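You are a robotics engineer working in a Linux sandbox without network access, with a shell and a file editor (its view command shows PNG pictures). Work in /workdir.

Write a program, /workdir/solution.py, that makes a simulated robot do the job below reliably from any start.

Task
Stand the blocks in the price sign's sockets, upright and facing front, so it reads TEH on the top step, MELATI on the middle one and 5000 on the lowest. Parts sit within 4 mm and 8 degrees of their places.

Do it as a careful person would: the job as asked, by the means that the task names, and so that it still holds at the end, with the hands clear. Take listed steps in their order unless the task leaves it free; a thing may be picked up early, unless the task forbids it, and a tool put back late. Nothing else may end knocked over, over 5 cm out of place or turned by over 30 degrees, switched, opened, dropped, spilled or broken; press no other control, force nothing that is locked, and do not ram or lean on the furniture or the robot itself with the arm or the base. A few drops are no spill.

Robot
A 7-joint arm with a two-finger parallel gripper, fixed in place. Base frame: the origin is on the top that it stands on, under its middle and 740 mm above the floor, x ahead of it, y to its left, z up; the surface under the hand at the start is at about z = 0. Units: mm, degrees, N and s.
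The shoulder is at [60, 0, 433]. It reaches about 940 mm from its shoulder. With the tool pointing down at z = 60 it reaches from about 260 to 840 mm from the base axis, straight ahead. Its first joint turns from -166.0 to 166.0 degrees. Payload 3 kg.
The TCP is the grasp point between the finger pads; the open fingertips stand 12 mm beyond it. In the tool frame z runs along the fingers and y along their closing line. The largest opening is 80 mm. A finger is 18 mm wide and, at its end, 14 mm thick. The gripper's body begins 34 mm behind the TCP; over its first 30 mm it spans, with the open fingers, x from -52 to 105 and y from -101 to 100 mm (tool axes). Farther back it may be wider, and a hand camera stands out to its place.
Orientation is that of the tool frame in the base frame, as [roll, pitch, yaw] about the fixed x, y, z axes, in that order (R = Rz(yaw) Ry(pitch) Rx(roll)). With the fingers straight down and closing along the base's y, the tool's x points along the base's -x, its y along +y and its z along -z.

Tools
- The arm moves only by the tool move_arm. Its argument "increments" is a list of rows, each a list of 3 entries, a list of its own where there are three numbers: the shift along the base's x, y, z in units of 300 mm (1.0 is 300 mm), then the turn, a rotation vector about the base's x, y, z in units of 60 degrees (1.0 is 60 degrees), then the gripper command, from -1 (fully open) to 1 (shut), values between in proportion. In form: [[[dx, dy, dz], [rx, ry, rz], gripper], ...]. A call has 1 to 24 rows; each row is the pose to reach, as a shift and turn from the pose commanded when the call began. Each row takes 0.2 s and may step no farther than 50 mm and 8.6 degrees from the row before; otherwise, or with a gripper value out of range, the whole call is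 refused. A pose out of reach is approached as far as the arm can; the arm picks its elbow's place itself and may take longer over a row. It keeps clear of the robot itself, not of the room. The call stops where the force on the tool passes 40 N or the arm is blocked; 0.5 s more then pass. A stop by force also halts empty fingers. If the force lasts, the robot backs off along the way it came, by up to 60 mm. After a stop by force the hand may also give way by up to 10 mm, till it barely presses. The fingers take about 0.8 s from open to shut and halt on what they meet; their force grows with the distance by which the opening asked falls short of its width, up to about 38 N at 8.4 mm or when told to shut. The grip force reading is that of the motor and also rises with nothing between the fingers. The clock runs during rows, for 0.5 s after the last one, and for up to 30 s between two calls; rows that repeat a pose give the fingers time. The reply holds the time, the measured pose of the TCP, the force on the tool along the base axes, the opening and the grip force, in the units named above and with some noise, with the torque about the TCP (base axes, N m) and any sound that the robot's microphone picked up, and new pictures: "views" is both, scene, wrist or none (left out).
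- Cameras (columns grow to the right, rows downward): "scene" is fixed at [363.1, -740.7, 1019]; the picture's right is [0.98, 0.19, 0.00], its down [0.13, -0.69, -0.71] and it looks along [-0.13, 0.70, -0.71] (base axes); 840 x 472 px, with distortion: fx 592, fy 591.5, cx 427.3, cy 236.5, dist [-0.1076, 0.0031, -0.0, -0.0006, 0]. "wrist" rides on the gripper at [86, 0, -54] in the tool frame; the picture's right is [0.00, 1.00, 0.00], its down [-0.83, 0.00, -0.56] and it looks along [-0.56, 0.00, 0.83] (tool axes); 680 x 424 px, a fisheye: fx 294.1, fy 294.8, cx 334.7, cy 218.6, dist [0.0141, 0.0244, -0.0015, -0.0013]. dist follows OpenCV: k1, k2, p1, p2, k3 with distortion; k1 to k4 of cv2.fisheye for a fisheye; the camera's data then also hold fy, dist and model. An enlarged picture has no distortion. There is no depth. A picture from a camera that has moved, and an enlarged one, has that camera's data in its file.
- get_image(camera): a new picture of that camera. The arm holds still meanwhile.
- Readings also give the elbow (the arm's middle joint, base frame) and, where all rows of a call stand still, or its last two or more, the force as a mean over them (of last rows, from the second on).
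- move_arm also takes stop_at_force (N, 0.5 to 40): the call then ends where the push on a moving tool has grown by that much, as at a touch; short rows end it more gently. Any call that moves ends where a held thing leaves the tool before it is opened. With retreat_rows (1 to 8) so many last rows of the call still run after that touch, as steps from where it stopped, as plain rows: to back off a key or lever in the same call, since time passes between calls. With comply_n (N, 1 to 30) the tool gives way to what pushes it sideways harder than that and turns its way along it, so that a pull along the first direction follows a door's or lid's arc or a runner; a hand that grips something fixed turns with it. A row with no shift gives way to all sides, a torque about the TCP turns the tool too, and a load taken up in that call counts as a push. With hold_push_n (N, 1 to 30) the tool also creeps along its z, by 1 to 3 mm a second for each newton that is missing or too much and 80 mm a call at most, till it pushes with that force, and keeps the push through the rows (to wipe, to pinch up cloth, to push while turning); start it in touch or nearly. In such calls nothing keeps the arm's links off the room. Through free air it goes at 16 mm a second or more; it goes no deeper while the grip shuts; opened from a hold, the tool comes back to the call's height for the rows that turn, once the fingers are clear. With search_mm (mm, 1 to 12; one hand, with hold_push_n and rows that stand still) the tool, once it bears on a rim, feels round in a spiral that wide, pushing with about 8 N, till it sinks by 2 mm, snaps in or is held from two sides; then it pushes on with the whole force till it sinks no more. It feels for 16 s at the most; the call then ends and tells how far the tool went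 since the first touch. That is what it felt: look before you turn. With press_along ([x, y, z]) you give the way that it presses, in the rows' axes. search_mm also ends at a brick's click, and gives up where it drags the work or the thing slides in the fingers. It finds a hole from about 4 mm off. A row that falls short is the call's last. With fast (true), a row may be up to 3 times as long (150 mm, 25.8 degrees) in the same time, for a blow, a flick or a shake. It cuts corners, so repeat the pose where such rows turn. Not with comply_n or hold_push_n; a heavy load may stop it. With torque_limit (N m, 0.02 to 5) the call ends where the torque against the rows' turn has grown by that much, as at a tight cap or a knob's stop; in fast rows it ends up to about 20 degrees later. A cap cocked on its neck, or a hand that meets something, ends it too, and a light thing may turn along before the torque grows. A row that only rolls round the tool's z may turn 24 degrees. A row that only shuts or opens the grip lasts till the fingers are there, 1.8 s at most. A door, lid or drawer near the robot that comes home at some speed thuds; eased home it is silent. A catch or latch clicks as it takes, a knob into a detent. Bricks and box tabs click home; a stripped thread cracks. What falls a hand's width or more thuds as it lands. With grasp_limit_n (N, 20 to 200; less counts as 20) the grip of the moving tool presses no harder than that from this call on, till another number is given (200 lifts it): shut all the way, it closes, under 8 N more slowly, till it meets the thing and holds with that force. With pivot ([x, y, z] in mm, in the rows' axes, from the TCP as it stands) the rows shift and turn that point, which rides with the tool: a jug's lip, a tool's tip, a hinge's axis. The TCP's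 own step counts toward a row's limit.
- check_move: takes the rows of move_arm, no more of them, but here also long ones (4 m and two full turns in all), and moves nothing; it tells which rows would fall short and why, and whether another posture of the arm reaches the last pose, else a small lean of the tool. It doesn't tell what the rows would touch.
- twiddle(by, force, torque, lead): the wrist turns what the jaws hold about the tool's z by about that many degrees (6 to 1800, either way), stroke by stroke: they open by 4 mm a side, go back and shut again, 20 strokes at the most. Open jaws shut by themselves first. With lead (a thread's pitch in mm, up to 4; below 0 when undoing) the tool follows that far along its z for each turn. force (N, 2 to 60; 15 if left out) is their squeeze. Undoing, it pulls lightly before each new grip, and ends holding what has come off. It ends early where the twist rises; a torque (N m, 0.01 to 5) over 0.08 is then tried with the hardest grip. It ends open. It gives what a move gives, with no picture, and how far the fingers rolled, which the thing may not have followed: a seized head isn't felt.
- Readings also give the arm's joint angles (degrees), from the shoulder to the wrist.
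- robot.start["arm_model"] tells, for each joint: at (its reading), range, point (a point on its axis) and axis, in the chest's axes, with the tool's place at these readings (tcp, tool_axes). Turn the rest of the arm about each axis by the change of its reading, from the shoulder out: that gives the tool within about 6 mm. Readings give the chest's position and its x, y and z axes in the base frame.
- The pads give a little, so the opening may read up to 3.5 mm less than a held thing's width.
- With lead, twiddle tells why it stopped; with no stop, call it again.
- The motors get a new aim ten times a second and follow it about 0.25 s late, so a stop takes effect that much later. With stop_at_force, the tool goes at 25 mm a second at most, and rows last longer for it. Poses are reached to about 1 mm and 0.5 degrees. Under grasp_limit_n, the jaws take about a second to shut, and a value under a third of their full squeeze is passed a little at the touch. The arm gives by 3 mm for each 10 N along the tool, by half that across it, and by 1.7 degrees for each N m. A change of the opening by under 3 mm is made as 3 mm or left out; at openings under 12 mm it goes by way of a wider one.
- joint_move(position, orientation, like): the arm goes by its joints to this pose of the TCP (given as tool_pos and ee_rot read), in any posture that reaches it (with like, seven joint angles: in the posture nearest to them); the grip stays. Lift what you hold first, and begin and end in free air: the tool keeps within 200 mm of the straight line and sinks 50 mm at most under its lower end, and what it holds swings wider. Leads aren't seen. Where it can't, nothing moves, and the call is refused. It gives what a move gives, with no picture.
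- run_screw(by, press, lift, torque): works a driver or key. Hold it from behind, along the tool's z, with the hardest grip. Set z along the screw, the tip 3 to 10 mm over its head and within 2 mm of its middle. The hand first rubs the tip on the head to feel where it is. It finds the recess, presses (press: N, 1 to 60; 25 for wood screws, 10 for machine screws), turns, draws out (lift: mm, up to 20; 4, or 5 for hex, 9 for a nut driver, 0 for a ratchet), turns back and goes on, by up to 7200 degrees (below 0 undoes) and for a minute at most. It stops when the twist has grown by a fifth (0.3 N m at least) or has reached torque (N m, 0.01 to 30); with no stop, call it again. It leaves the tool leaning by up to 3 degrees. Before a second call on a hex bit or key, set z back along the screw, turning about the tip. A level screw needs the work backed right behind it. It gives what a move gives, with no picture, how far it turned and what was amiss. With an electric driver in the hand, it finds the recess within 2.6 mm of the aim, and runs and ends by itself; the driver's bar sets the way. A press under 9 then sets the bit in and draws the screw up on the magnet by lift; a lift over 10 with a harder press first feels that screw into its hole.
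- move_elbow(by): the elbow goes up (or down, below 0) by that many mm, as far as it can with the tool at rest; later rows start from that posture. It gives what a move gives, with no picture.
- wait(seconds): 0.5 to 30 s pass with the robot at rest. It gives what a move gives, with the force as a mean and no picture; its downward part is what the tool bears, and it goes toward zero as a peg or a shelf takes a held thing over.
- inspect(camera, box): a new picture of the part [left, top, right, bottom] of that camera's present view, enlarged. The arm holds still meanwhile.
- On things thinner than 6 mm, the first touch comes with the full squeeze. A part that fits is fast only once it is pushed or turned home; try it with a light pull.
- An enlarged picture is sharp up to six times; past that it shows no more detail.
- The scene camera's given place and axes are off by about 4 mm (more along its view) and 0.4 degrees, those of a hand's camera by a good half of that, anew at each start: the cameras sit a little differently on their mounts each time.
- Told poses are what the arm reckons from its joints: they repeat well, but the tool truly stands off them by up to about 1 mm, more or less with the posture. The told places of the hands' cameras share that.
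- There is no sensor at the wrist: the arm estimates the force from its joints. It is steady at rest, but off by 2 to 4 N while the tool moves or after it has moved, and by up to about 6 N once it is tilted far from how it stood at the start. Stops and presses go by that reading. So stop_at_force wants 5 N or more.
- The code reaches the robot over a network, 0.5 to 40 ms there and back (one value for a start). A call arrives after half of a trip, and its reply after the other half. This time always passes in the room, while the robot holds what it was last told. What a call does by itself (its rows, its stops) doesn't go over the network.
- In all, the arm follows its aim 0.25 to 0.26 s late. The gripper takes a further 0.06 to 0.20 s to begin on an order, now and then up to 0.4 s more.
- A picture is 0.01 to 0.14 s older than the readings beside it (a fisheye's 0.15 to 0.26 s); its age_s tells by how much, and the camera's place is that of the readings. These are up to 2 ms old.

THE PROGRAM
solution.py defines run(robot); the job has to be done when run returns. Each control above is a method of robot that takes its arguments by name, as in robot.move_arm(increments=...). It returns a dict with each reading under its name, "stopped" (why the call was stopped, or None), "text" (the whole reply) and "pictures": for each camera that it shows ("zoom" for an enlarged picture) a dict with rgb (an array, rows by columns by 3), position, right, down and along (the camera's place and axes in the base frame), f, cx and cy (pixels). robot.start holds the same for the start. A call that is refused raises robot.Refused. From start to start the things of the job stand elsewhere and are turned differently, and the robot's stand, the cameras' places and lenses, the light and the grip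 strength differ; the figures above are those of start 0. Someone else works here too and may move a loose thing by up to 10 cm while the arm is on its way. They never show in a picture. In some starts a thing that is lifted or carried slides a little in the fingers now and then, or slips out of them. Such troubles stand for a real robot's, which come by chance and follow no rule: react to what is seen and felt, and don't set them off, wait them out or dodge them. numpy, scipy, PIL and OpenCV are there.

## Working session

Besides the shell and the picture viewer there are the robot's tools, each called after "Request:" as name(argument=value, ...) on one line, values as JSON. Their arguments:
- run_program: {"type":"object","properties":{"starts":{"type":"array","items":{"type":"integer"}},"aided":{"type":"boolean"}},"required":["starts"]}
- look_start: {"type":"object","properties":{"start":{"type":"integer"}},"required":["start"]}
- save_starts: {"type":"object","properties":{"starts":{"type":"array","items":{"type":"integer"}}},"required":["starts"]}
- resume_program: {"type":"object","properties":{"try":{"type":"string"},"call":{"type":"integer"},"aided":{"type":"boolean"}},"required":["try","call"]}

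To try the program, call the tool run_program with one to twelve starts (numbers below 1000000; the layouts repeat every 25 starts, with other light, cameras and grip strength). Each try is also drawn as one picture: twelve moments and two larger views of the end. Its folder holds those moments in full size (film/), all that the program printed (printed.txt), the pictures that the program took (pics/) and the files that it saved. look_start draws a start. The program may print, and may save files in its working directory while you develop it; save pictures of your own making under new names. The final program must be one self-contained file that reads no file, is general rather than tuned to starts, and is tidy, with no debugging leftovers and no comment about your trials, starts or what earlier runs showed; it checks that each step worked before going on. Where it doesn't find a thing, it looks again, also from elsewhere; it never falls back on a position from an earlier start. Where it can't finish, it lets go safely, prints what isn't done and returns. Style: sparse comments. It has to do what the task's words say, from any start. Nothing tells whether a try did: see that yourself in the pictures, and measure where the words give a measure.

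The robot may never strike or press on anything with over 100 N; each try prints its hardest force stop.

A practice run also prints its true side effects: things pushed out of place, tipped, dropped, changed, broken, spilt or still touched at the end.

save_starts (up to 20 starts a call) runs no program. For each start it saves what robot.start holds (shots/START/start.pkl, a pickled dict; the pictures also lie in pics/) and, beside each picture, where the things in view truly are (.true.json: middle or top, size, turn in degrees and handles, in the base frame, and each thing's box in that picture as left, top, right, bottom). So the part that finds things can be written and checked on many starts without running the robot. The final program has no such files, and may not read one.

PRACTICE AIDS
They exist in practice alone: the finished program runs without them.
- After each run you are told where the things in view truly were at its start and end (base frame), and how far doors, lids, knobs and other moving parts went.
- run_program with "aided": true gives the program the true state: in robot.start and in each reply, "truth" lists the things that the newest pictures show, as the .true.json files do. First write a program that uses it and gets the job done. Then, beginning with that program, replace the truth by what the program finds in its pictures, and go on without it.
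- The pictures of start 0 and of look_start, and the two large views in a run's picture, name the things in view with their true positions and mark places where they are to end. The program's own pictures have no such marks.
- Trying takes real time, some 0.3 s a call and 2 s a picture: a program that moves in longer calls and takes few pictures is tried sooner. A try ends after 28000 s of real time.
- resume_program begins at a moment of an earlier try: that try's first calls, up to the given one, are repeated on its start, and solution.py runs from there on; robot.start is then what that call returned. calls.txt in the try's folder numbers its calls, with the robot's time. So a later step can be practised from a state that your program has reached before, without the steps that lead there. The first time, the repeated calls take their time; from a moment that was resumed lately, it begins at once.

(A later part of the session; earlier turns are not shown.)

View /workdir/dev/sc0.png

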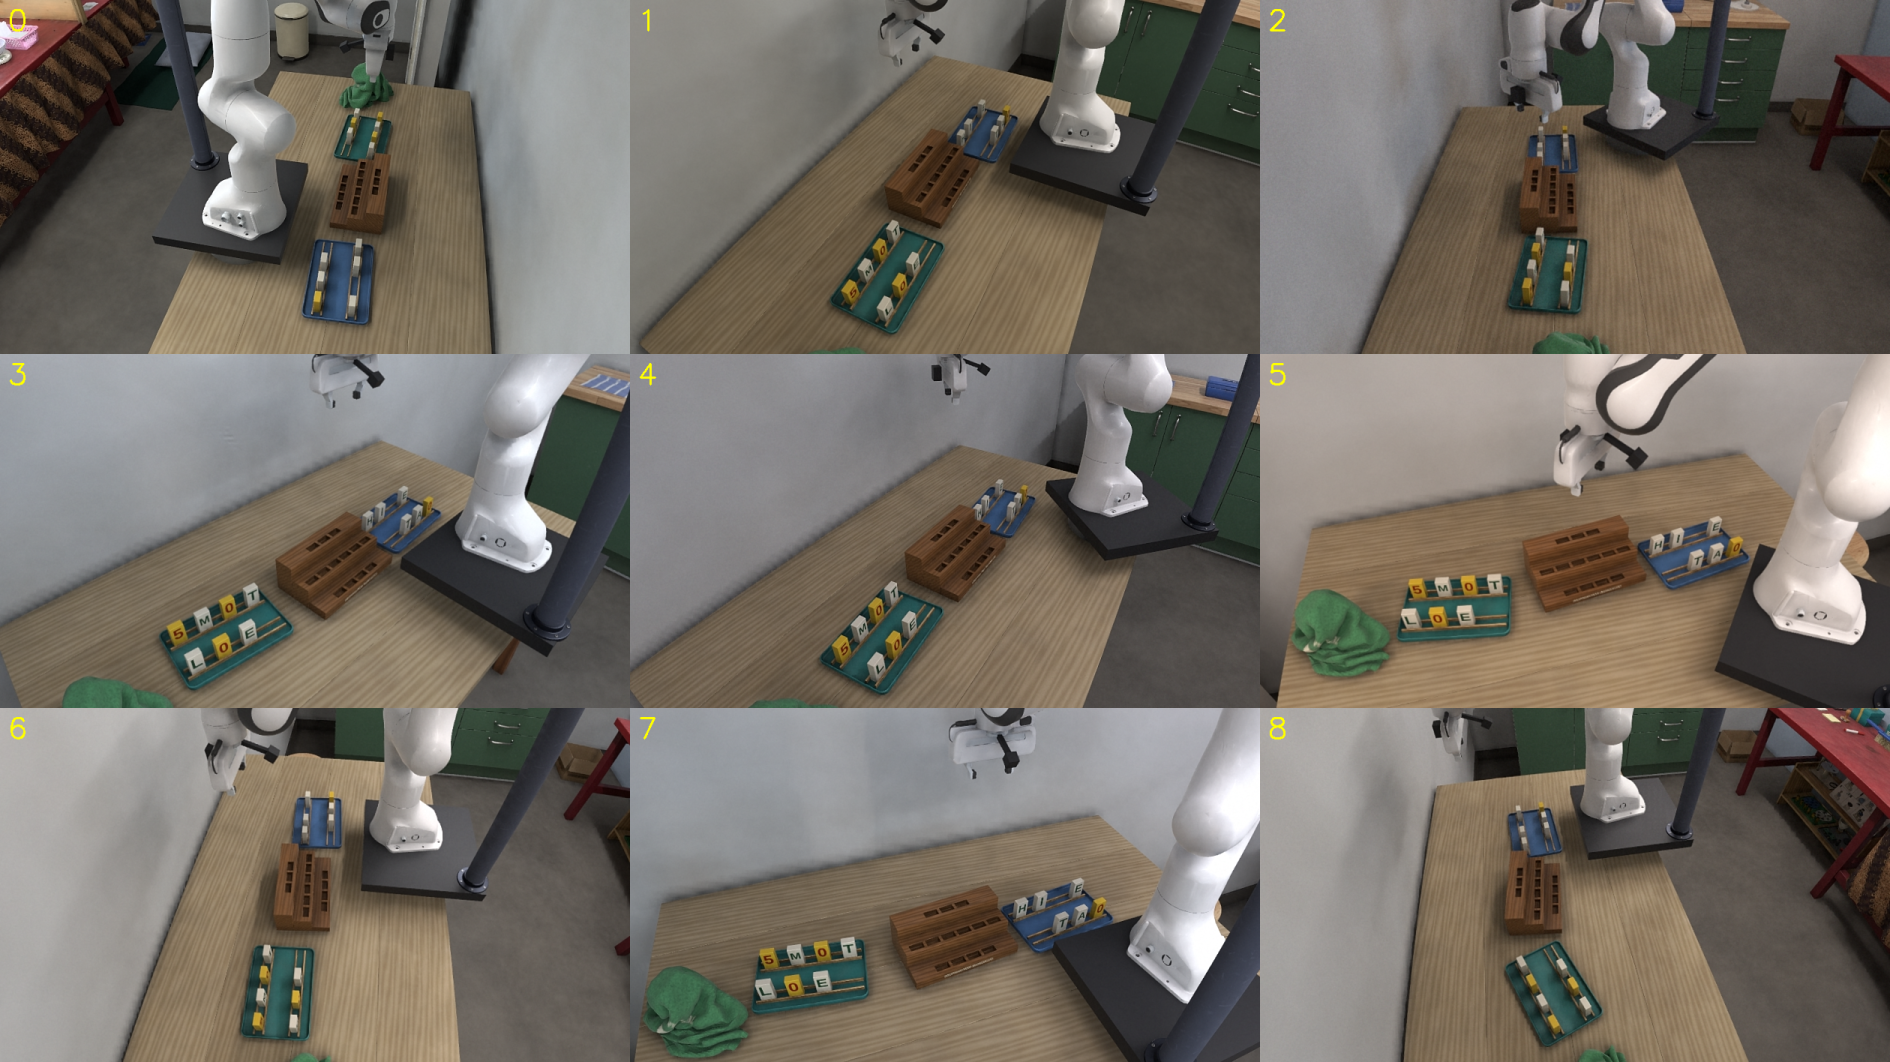

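View /workdir/dev/sc9.png

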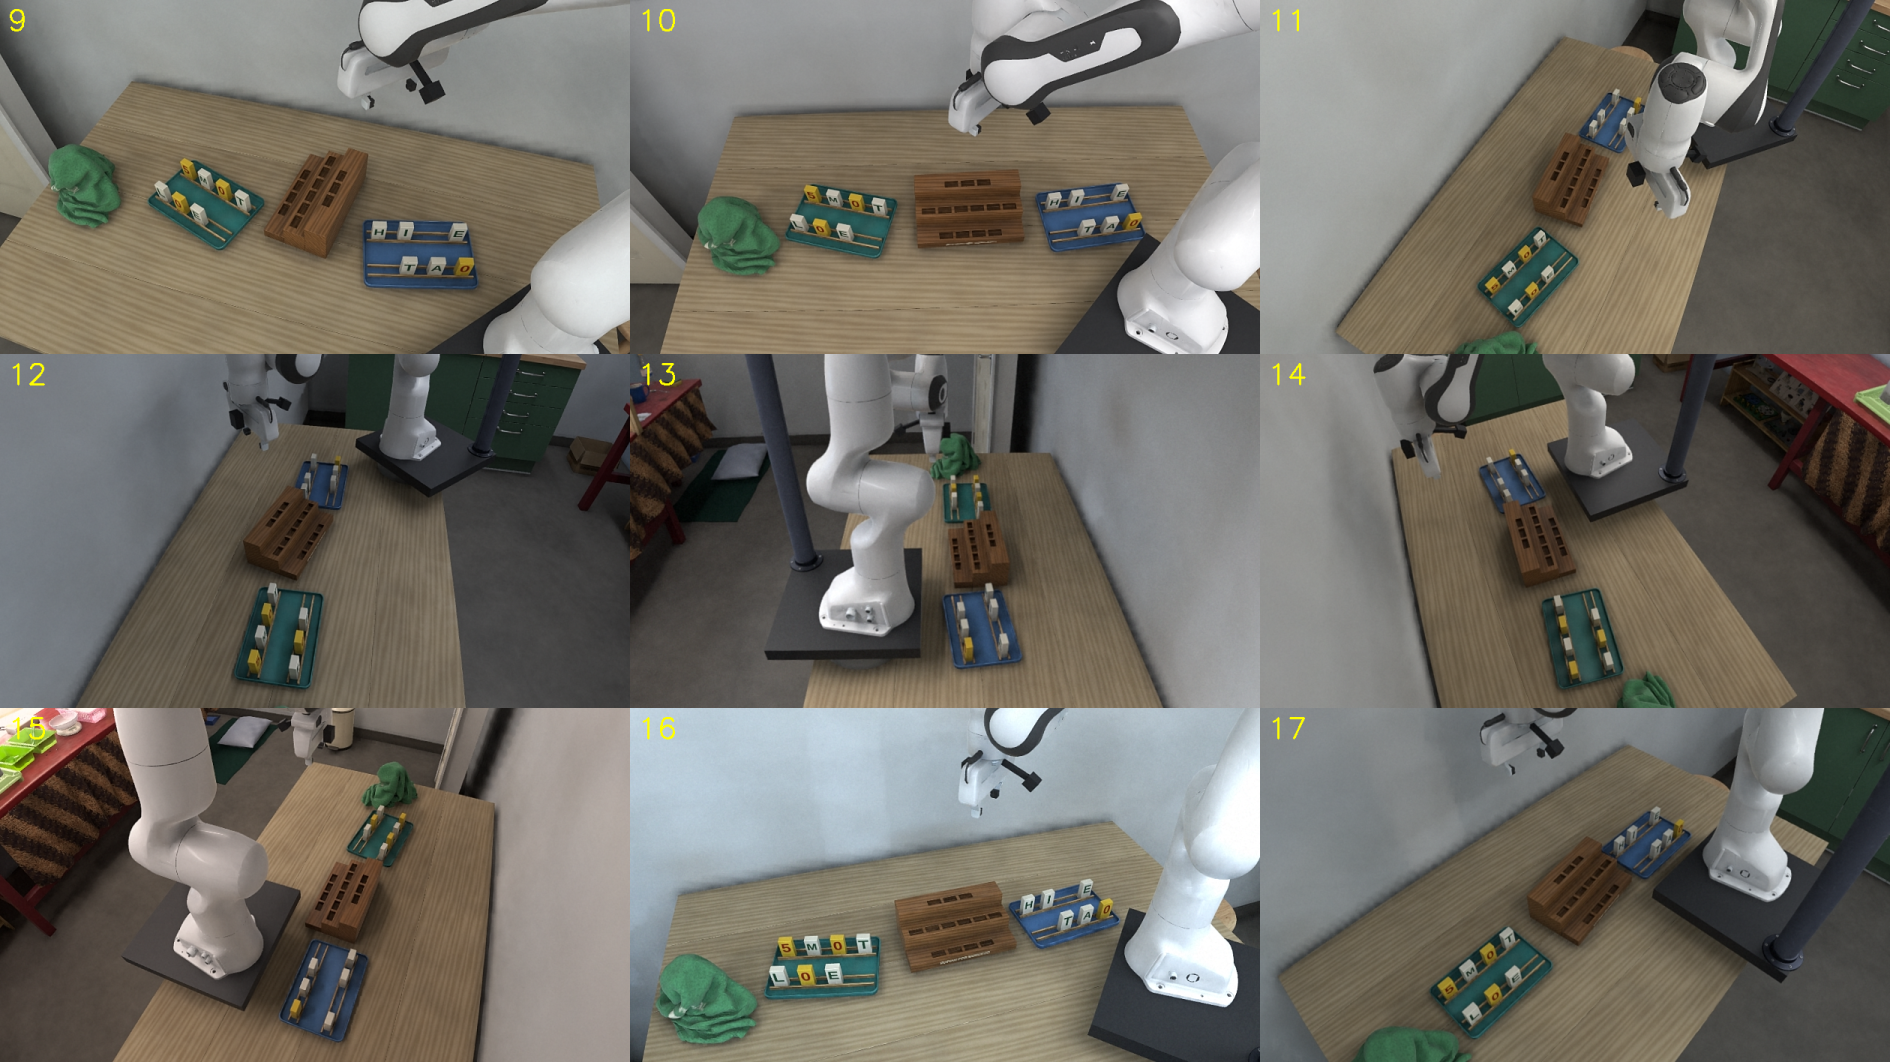

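View /workdir/dev/sc18.png

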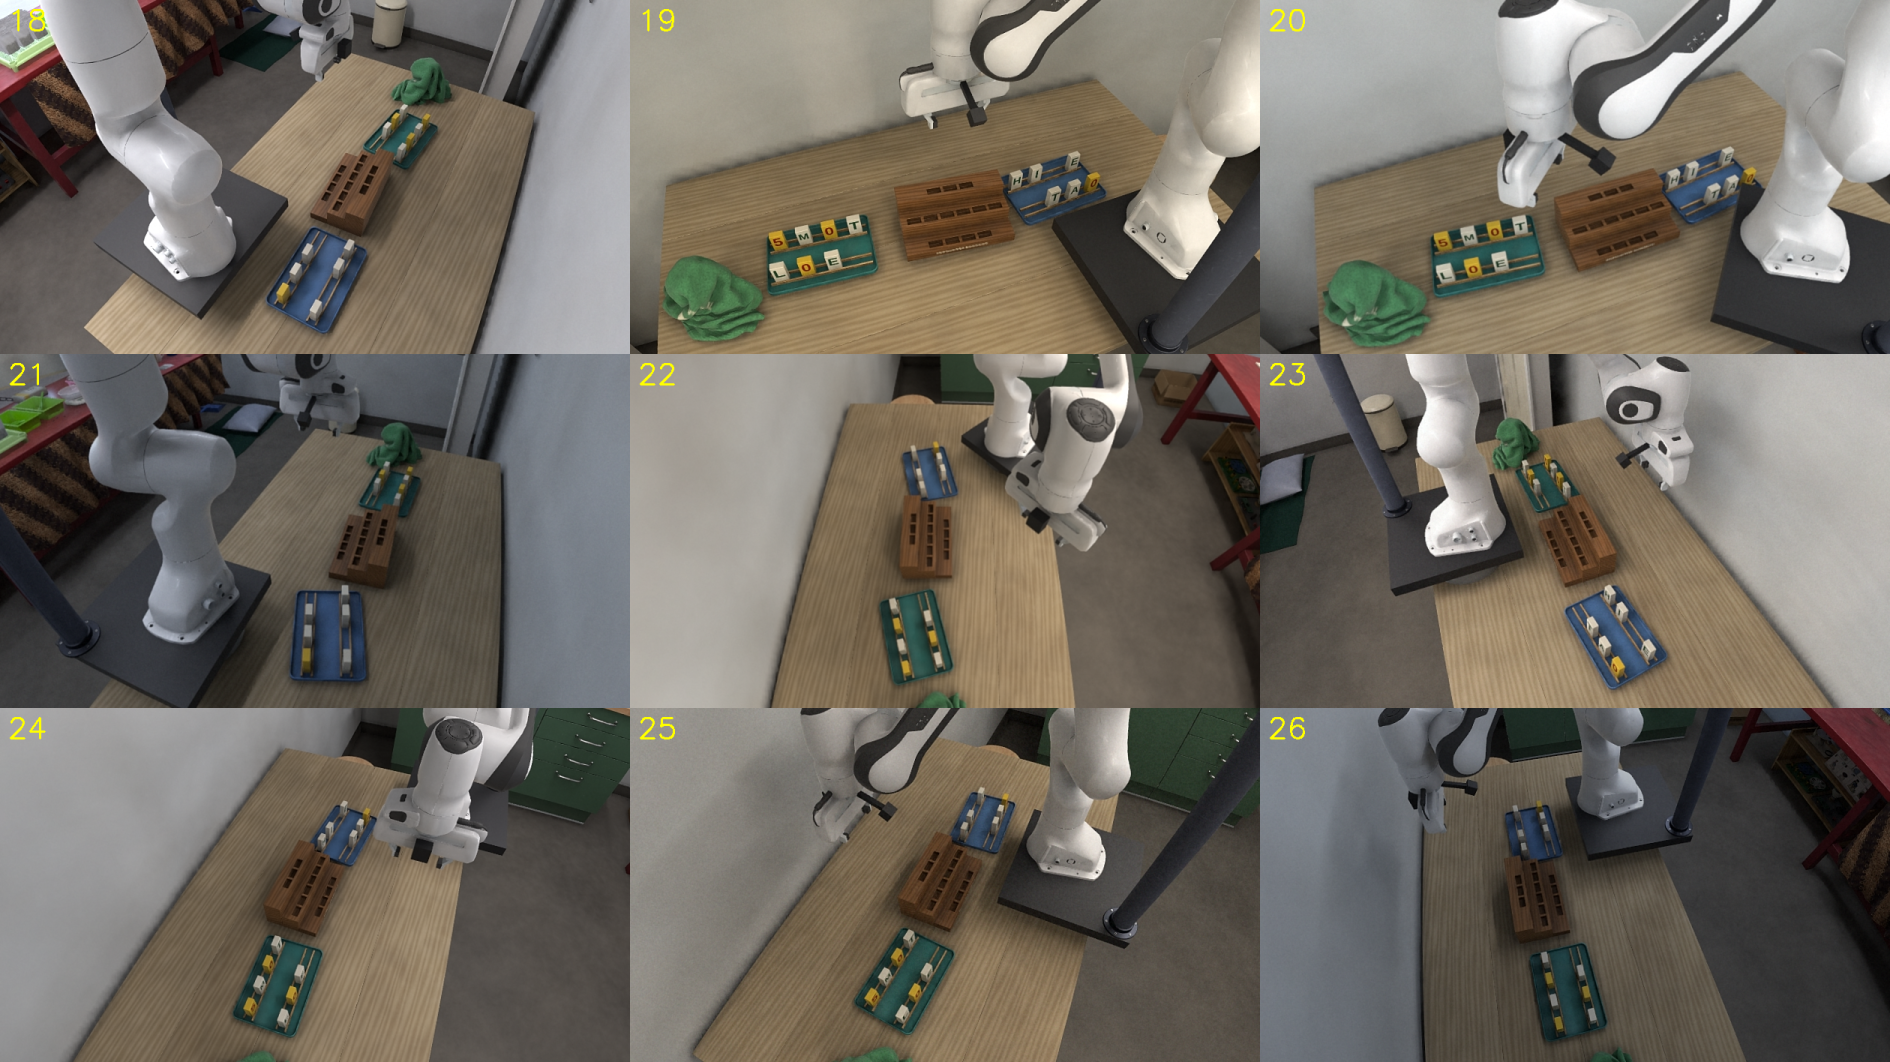

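View /workdir/dev/wr0.png

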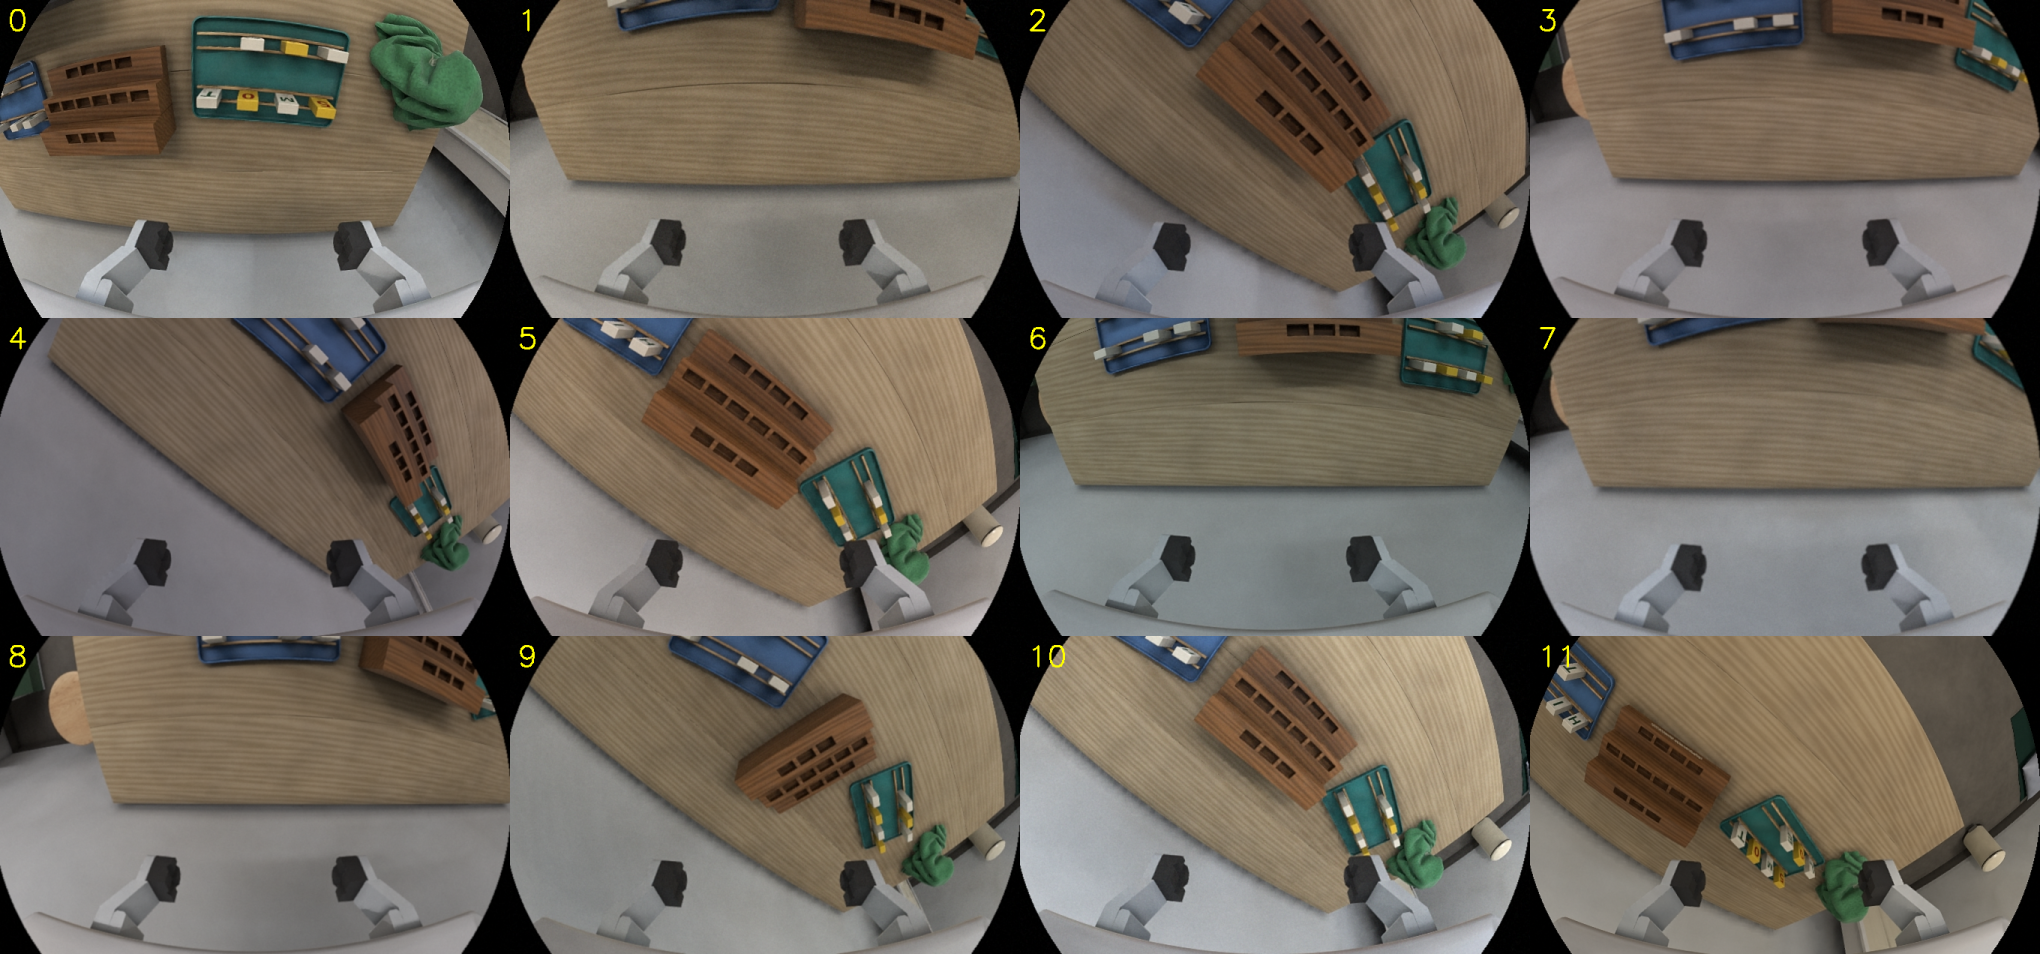

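```bash
cd /workdir; cat > solution.py <<'E'
import numpy as np, pickle
from scipy.spatial.transform import Rotation as Rot

def down(yaw):
    return Rot.from_euler('z', yaw, degrees=True) * Rot.from_euler('xyz', [180, 0, 180], degrees=True)

class A:
    def __init__(s, robot):
        s.r = robot; s.last = robot.start; s.g = -1; s.log = []
    def go(s, p, R, **kw):
        p0 = np.array(s.last['tool_pos']); R0 = Rot.from_euler('xyz', s.last['ee_rot'], degrees=True)
        d = np.array(p) - p0; rv = (R * R0.inv()).as_rotvec(degrees=True)
        n = int(max(1, np.ceil(np.linalg.norm(d) / 40), np.ceil(np.linalg.norm(rv) / 8.4)))
        rows = [[list(d * (i + 1) / n / 300), list(rv * (i + 1) / n / 60), s.g] for i in range(n)]
        s.last = s.r.move_arm(increments=rows, **kw)
        print('go', p, s.last['tool_pos'], s.last['ee_rot'], s.last['stopped'], s.last['joint angles'])
        return s.last
    def snap(s, cam='wrist', box=None):
        r = s.r.get_image(camera=cam) if box is None else s.r.inspect(camera=cam, box=box)
        s.log.append(r); return r

def run(robot):
    a = A(robot)
    a.go([330, 450, 140], down(0)); r = a.snap(); print(r['text']); print(r.keys())
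    r = a.snap(box=[230, 120, 440, 260]); print(r['text']); print({k: v for k, v in r['pictures']['zoom'].items() if k != 'rgb'})
    a.go([330, 450, 200], down(0))
    a.go([340, 190, 200], down(0)); a.snap(); a.snap(box=[170, 50, 500, 280])
    a.go([300, 190, 130], down(0)); a.snap(); a.snap(box=[170, 50, 500, 280])
    a.go([300, 190, 180], down(0))
    a.go([315, 250, 180], down(90)); a.snap(); a.snap(box=[170, 50, 500, 280])
    a.go([315, 190, 120], down(90)); a.snap()
    a.go([330, 450, 120], down(90)); a.snap()
    a.go([329, 446, 80], down(86)); a.snap()
    a.go([330, 450, 180], down(90))
    a.go([330, 450, 180], down(0))
    a.go([315, 130, 180], down(-90)); a.snap(); a.snap(box=[170, 50, 500, 280])
    a.go([300, -100, 180], down(-90)); a.snap()
    a.go([300, -100, 150], down(0)); a.snap()
    a.snap('scene', [190, 180, 430, 350])
    pickle.dump(a.log, open('explore1.pkl', 'wb'))
E
```

```text
(no output)
```

Request:
run_program(starts=[0], aided=true)

```text
start 0: the program ran to its end; ended at 25 s after 30 calls; force stops 0; side effects: none; picture: runs/004_start0/film.png
truly, at the start (base frame, mm): stepped sign stand middle [315.0, 190.0, 45.0], turned -90.0 degrees; letter block middle [251.0, -78.0, 31.0], turned -87.0 degrees; letter block middle [244.0, 452.0, 31.0], turned -94.0 degrees; letter block middle [333.0, -16.0, 31.0], turned -87.0 degrees; letter block middle [333.0, 503.0, 31.0], turned -94.0 degrees; letter block middle [341.0, -190.0, 31.0], turned -87.0 degrees; letter block middle [252.0, 568.0, 31.0], turned -94.0 degrees; letter block middle [253.0, -136.0, 31.0], turned -87.0 degrees; letter block middle [324.0, 388.0, 31.0], turned -94.0 degrees; letter block middle [336.0, -74.0, 31.0], turned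 -87.0 degrees; number block middle [337.0, 561.0, 31.0], turned -94.0 degrees; number block middle [248.0, 510.0, 31.0], turned -94.0 degrees; number block middle [256.0, -194.0, 31.0], turned -87.0 degrees; number block middle [329.0, 446.0, 31.0], turned -94.0 degrees; teal letter tray middle [291.0, 478.0, 7.0], turned -94.0 degrees; green t-shirt middle [267.0, 753.0, 37.0], its own corners (two of the hem, then the upper outer ends) [[257.0, 669.0, 2.0], [239.0, 759.0, 2.0], [368.0, 769.0, 1.0], [192.0, 695.0, 1.0]], the middle of its top edge [336.0, 840.0, 7.0], 17% lying open
truly, at the end (base frame, mm): stepped sign stand middle [315.0, 190.0, 45.0], turned -90.0 degrees; letter block middle [251.0, -78.0, 31.0], turned -87.0 degrees; letter block middle [244.0, 452.0, 31.0], turned -94.0 degrees; letter block middle [333.0, -16.0, 31.0], turned -87.0 degrees; letter block middle [333.0, 503.0, 31.0], turned -94.0 degrees; letter block middle [341.0, -190.0, 31.0], turned -87.0 degrees; letter block middle [252.0, 568.0, 31.0], turned -94.0 degrees; letter block middle [253.0, -136.0, 31.0], turned -87.0 degrees; letter block middle [336.0, -74.0, 31.0], turned -87.0 degrees; number block middle [248.0, 510.0, 31.0], turned -94.0 degrees; number block middle [256.0, -194.0, 31.0], turned -87.0 degrees; number block middle [329.0, 446.0, 31.0], turned -94.0 degrees; blue letter tray middle [297.0, -105.0, 7.0], turned -87.0 degrees
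go [330, 450, 140] [330.6, 450.3, 140.6] [-180.0, 0.0, 180.0] None [57.4, 27.7, 1.4, 130.9, -1.7, 21.5, 60.2]
taken
dict_keys(['stopped', 'text', 'taken', 'truth', 'pictures'])
2.99 times; it has an f, cx and cy of its own
{'position': array([244.6, 450.3, 195.3]), 'right': array([2.e-04, 1.e+00, 9.e-04]), 'down': array([ 8.267e-01, -6.000e-04,  5.626e-01]), 'along': array([ 5.626e-01,  7.000e-04, -8.267e-01]), 'f': 880.3, 'cx': 338.9, 'cy': 434.3, 'age_s': 0.164}
go [330, 450, 200] [329.5, 449.3, 200.0] [179.9, 0.0, 180.0] None [57.0, 18.9, 1.9, 132.7, -1.3, 28.3, 60.0]
go [340, 190, 200] [339.4, 189.5, 199.7] [179.8, 0.0, -179.9] None [40.3, -3.2, -6.4, 167.3, -0.7, 15.7, 34.5]
go [300, 190, 130] [300.6, 191.4, 129.2] [-180.0, 0.0, -180.0] None [39.4, 12.8, 1.0, 169.2, 6.8, -2.0, 33.5]
go [300, 190, 180] [299.7, 188.8, 180.4] [-179.4, 0.2, -180.0] None [44.7, -2.2, -7.5, 172.2, -4.9, 10.1, 42.0]
go [315, 250, 180] [315.2, 250.6, 180.4] [179.9, -0.4, -90.2] None [45.9, 3.8, -1.3, 163.0, -0.4, 13.5, -44.9]
go [315, 190, 120] [314.6, 189.7, 119.8] [179.7, 0.3, -89.8] None [35.9, 15.9, 3.3, 166.8, 10.9, -2.7, -62.0]
go [330, 450, 120] [330.7, 450.5, 119.5] [-179.9, -0.1, -90.0] None [66.7, 31.1, -6.4, 129.7, 9.6, 19.6, -37.8]
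go [329, 446, 80] [329.5, 446.0, 80.5] [-179.9, -0.1, -94.2] None [65.9, 36.9, -5.3, 128.3, 11.6, 15.3, -35.3]
go [330, 450, 180] [329.2, 449.3, 180.6] [-180.0, 0.3, -89.8] None [69.3, 21.9, -9.4, 132.4, 8.3, 26.0, -37.1]
go [330, 450, 180] [329.5, 450.1, 179.5] [179.9, -0.2, 179.4] None [86.7, 24.6, -25.5, 131.3, 22.7, 28.2, 43.6]
go [315, 130, 180] [315.3, 130.3, 179.7] [179.7, -0.1, 90.3] None [135.4, 31.5, -85.8, 168.5, 76.1, 32.3, 66.4]
go [300, -100, 180] [309.2, 15.3, 179.8] [-179.7, 0.1, 90.2] None [123.2, 54.5, -85.5, 173.7, 89.7, 54.4, 41.0]
go [300, -100, 150] [300.2, -100.4, 149.4] [179.9, -0.2, -180.0] None [89.4, 61.5, -74.7, 169.7, 99.3, 59.4, -78.9]
```

```bash
cd /workdir; ls runs/004_start0 runs/004_start0/pics; cat runs/004_start0/calls.txt | cut -c1-200; python3 - <<'E'
import cv2, glob, numpy as np
fs=sorted(glob.glob('runs/004_start0/pics/*.png'))
ims=[]
for f in fs:
    a=cv2.imread(f); print(f,a.shape)
    if 'wrist' in f and a.shape[:2]==(424,680):
        cv2.putText(a,f.split('/')[-1],(10,20),0,.6,(0,255,255),1); ims.append(a)
while len(ims)%3: ims.append(ims[0]*0)
cv2.imwrite('dev/t.png',np.vstack([np.hstack(ims[i:i+3]) for i in range(0,len(ims),3)]))
E
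```

```text
runs/004_start0:
calls.txt
explore1.pkl
film
film.png
pics
printed.txt
solution.py

runs/004_start0/pics:
000_scene.json
000_scene.png
000_wrist.json
000_wrist.png
002_wrist.json
002_wrist.png
003_zoom.json
003_zoom.png
006_wrist.json
006_wrist.png
007_zoom.json
007_zoom.png
010_wrist.json
010_wrist.png
011_zoom.json
011_zoom.png
014_wrist.json
014_wrist.png
015_zoom.json
015_zoom.png
018_wrist.json
018_wrist.png
020_wrist.json
020_wrist.png
022_wrist.json
022_wrist.png
027_wrist.json
027_wrist.png
028_zoom.json
028_zoom.png
031_wrist.json
031_wrist.png
033_wrist.json
033_wrist.png
034_zoom.json
034_zoom.png
1 1.5 s move_arm
2 1.5 s get_image
3 1.5 s inspect
4 2.5 s move_arm
5 4.4 s move_arm
6 4.4 s get_image
7 4.4 s inspect
8 5.5 s move_arm
9 5.5 s get_image
10 5.5 s inspect
11 6.7 s move_arm
12 9.4 s move_arm
13 9.4 s get_image
14 9.4 s inspect
15 10.5 s move_arm
16 10.5 s get_image
17 12.6 s move_arm
18 12.6 s get_image
19 13.3 s move_arm
20 13.3 s get_image
21 14.6 s move_arm
22 17.3 s move_arm
23 20.9 s move_arm
24 20.9 s get_image
25 20.9 s inspect
26 22.5 s move_arm
27 22.5 s get_image
28 25.2 s move_arm
29 25.2 s get_image
30 25.2 s inspect
runs/004_start0/pics/000_scene.png (472, 840, 3)
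runs/004_start0/pics/000_wrist.png (424, 680, 3)
runs/004_start0/pics/002_wrist.png (424, 680, 3)
runs/004_start0/pics/003_zoom.png (680, 680, 3)
runs/004_start0/pics/006_wrist.png (424, 680, 3)
runs/004_start0/pics/007_zoom.png (680, 680, 3)
runs/004_start0/pics/010_wrist.png (424, 680, 3)
runs/004_start0/pics/011_zoom.png (680, 680, 3)
runs/004_start0/pics/014_wrist.png (424, 680, 3)
runs/004_start0/pics/015_zoom.png (680, 680, 3)
runs/004_start0/pics/018_wrist.png (424, 680, 3)
runs/004_start0/pics/020_wrist.png (424, 680, 3)
runs/004_start0/pics/022_wrist.png (424, 680, 3)
runs/004_start0/pics/027_wrist.png (424, 680, 3)
runs/004_start0/pics/028_zoom.png (680, 680, 3)
runs/004_start0/pics/031_wrist.png (424, 680, 3)
runs/004_start0/pics/033_wrist.png (424, 680, 3)
runs/004_start0/pics/034_zoom.png (475, 840, 3)
```

View /workdir/dev/t.png

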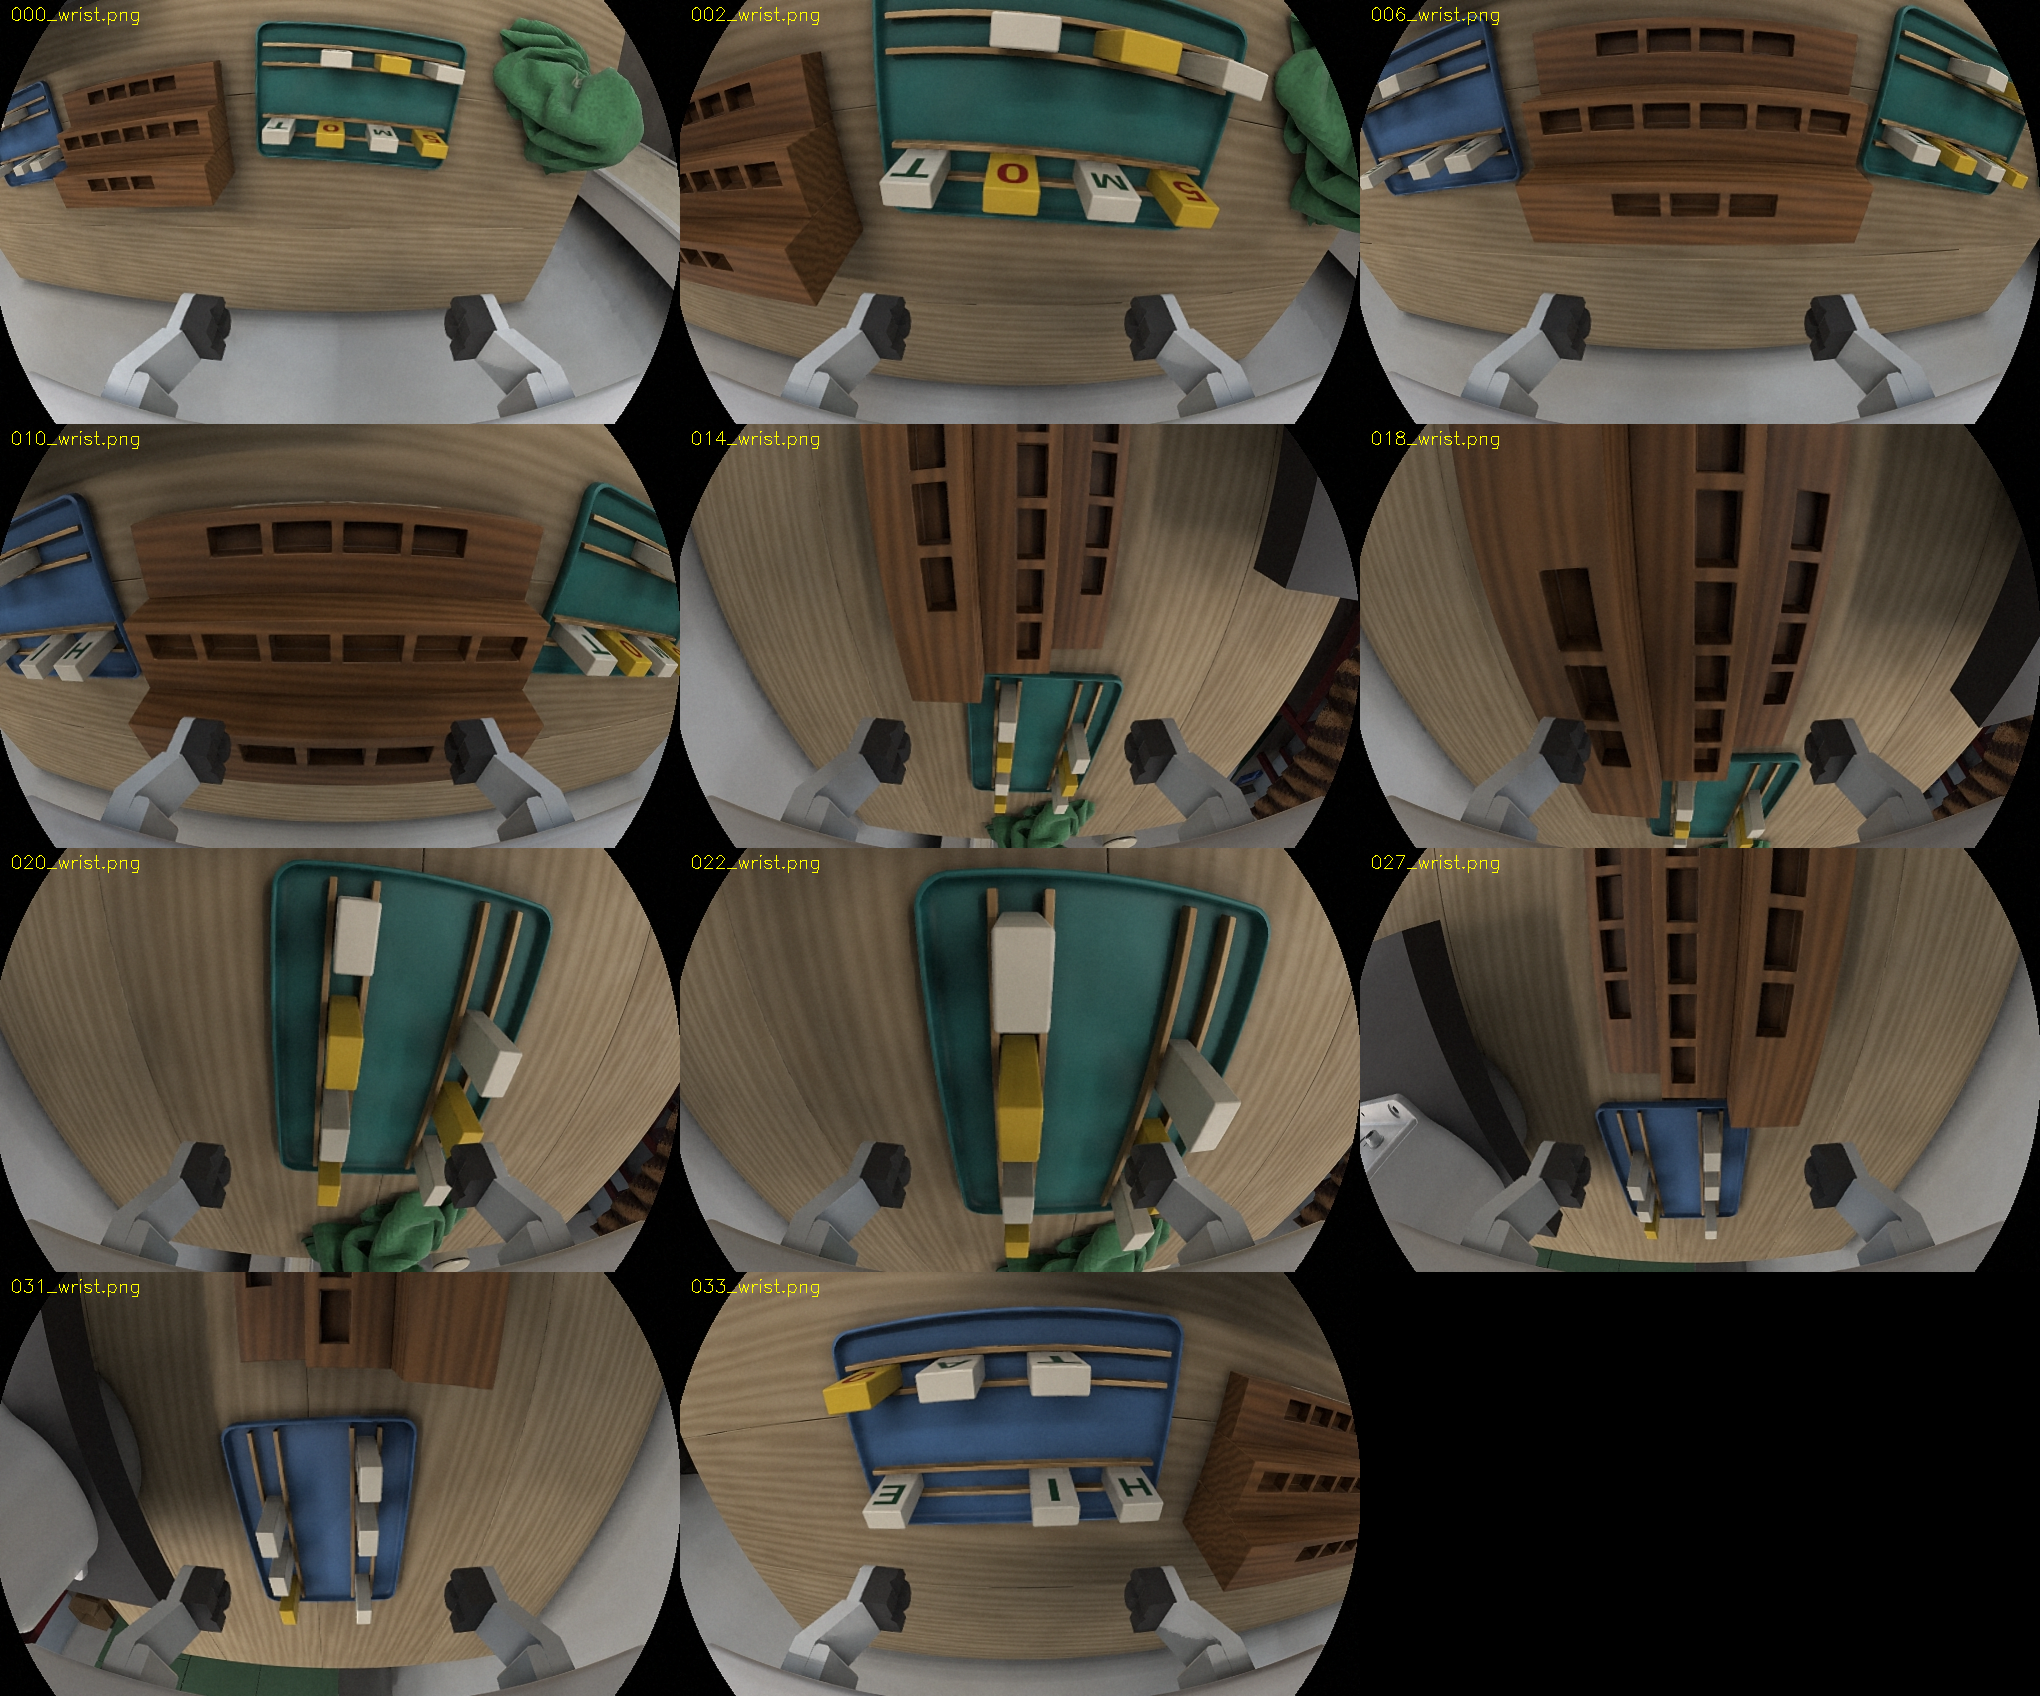

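View /workdir/runs/004_start0/film.png

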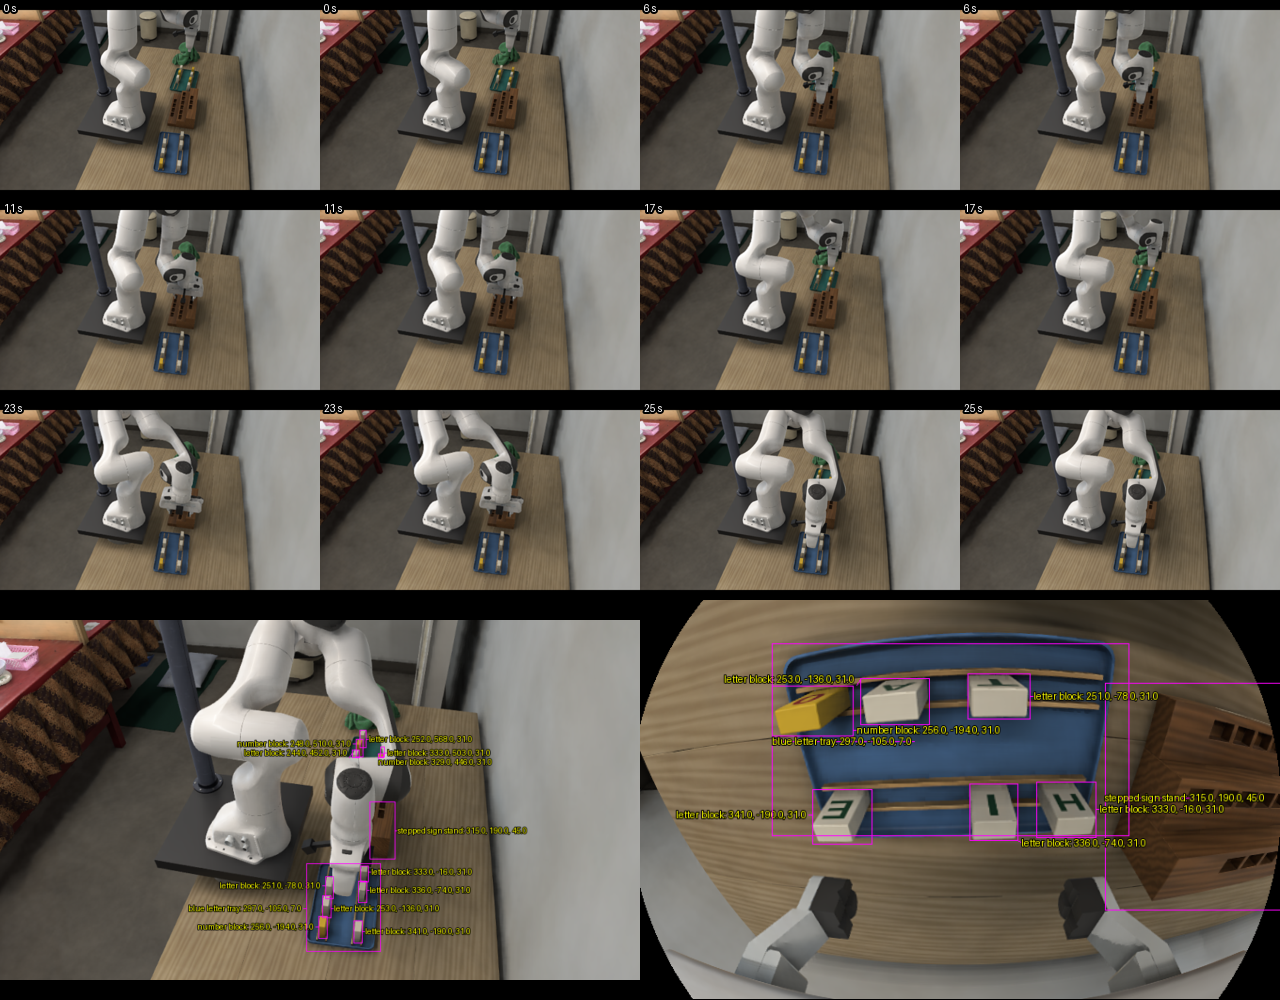

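```bash
cd /workdir; python3 - <<'E'
import cv2, glob, numpy as np
r='runs/004_start0/pics/'
ims=[cv2.imread(r+f'{k:03d}_zoom.png') for k in (3,7,11,15,28)]
a=cv2.imread(r+'034_zoom.png'); b=np.zeros((680,680,3),np.uint8); a=cv2.resize(a,(680,385)); b[:385]=a; ims.append(b)
cv2.imwrite('dev/t.png',np.vstack([np.hstack(ims[i:i+3]) for i in range(0,len(ims),3)]))
E
cat runs/004_start0/pics/011_zoom.json; cat runs/004_start0/pics/010_wrist.json;  cat runs/004_start0/pics/034_zoom.json
```

```text
{"position": [214.6, 191.4, 183.9], "right": [0.0005, 1.0, 0.0008], "down": [0.8261, -0.0008, 0.5635], "along": [0.5635, 0.0004, -0.8261], "f": 483.6, "cx": 339.1, "cy": 456.3, "age_s": 0.169}{"position": [214.6, 191.4, 183.8], "right": [0.0005, 1.0, 0.0008], "down": [0.8261, -0.0008, 0.5635], "along": [0.5635, 0.0004, -0.8261], "f": 294.1, "cx": 334.7, "cy": 218.6, "fy": 294.8, "dist": [0.0141, 0.0244, -0.0015, -0.0013], "model": "fisheye", "age_s": 0.182}{"position": [363.1, -740.7, 1019.0], "right": [0.9824, 0.1868, 0.0], "down": [0.1319, -0.6938, -0.708], "along": [-0.1322, 0.6955, -0.7062], "f": 1617.6, "cx": 747.5, "cy": 157.2, "age_s": 0.043}
```

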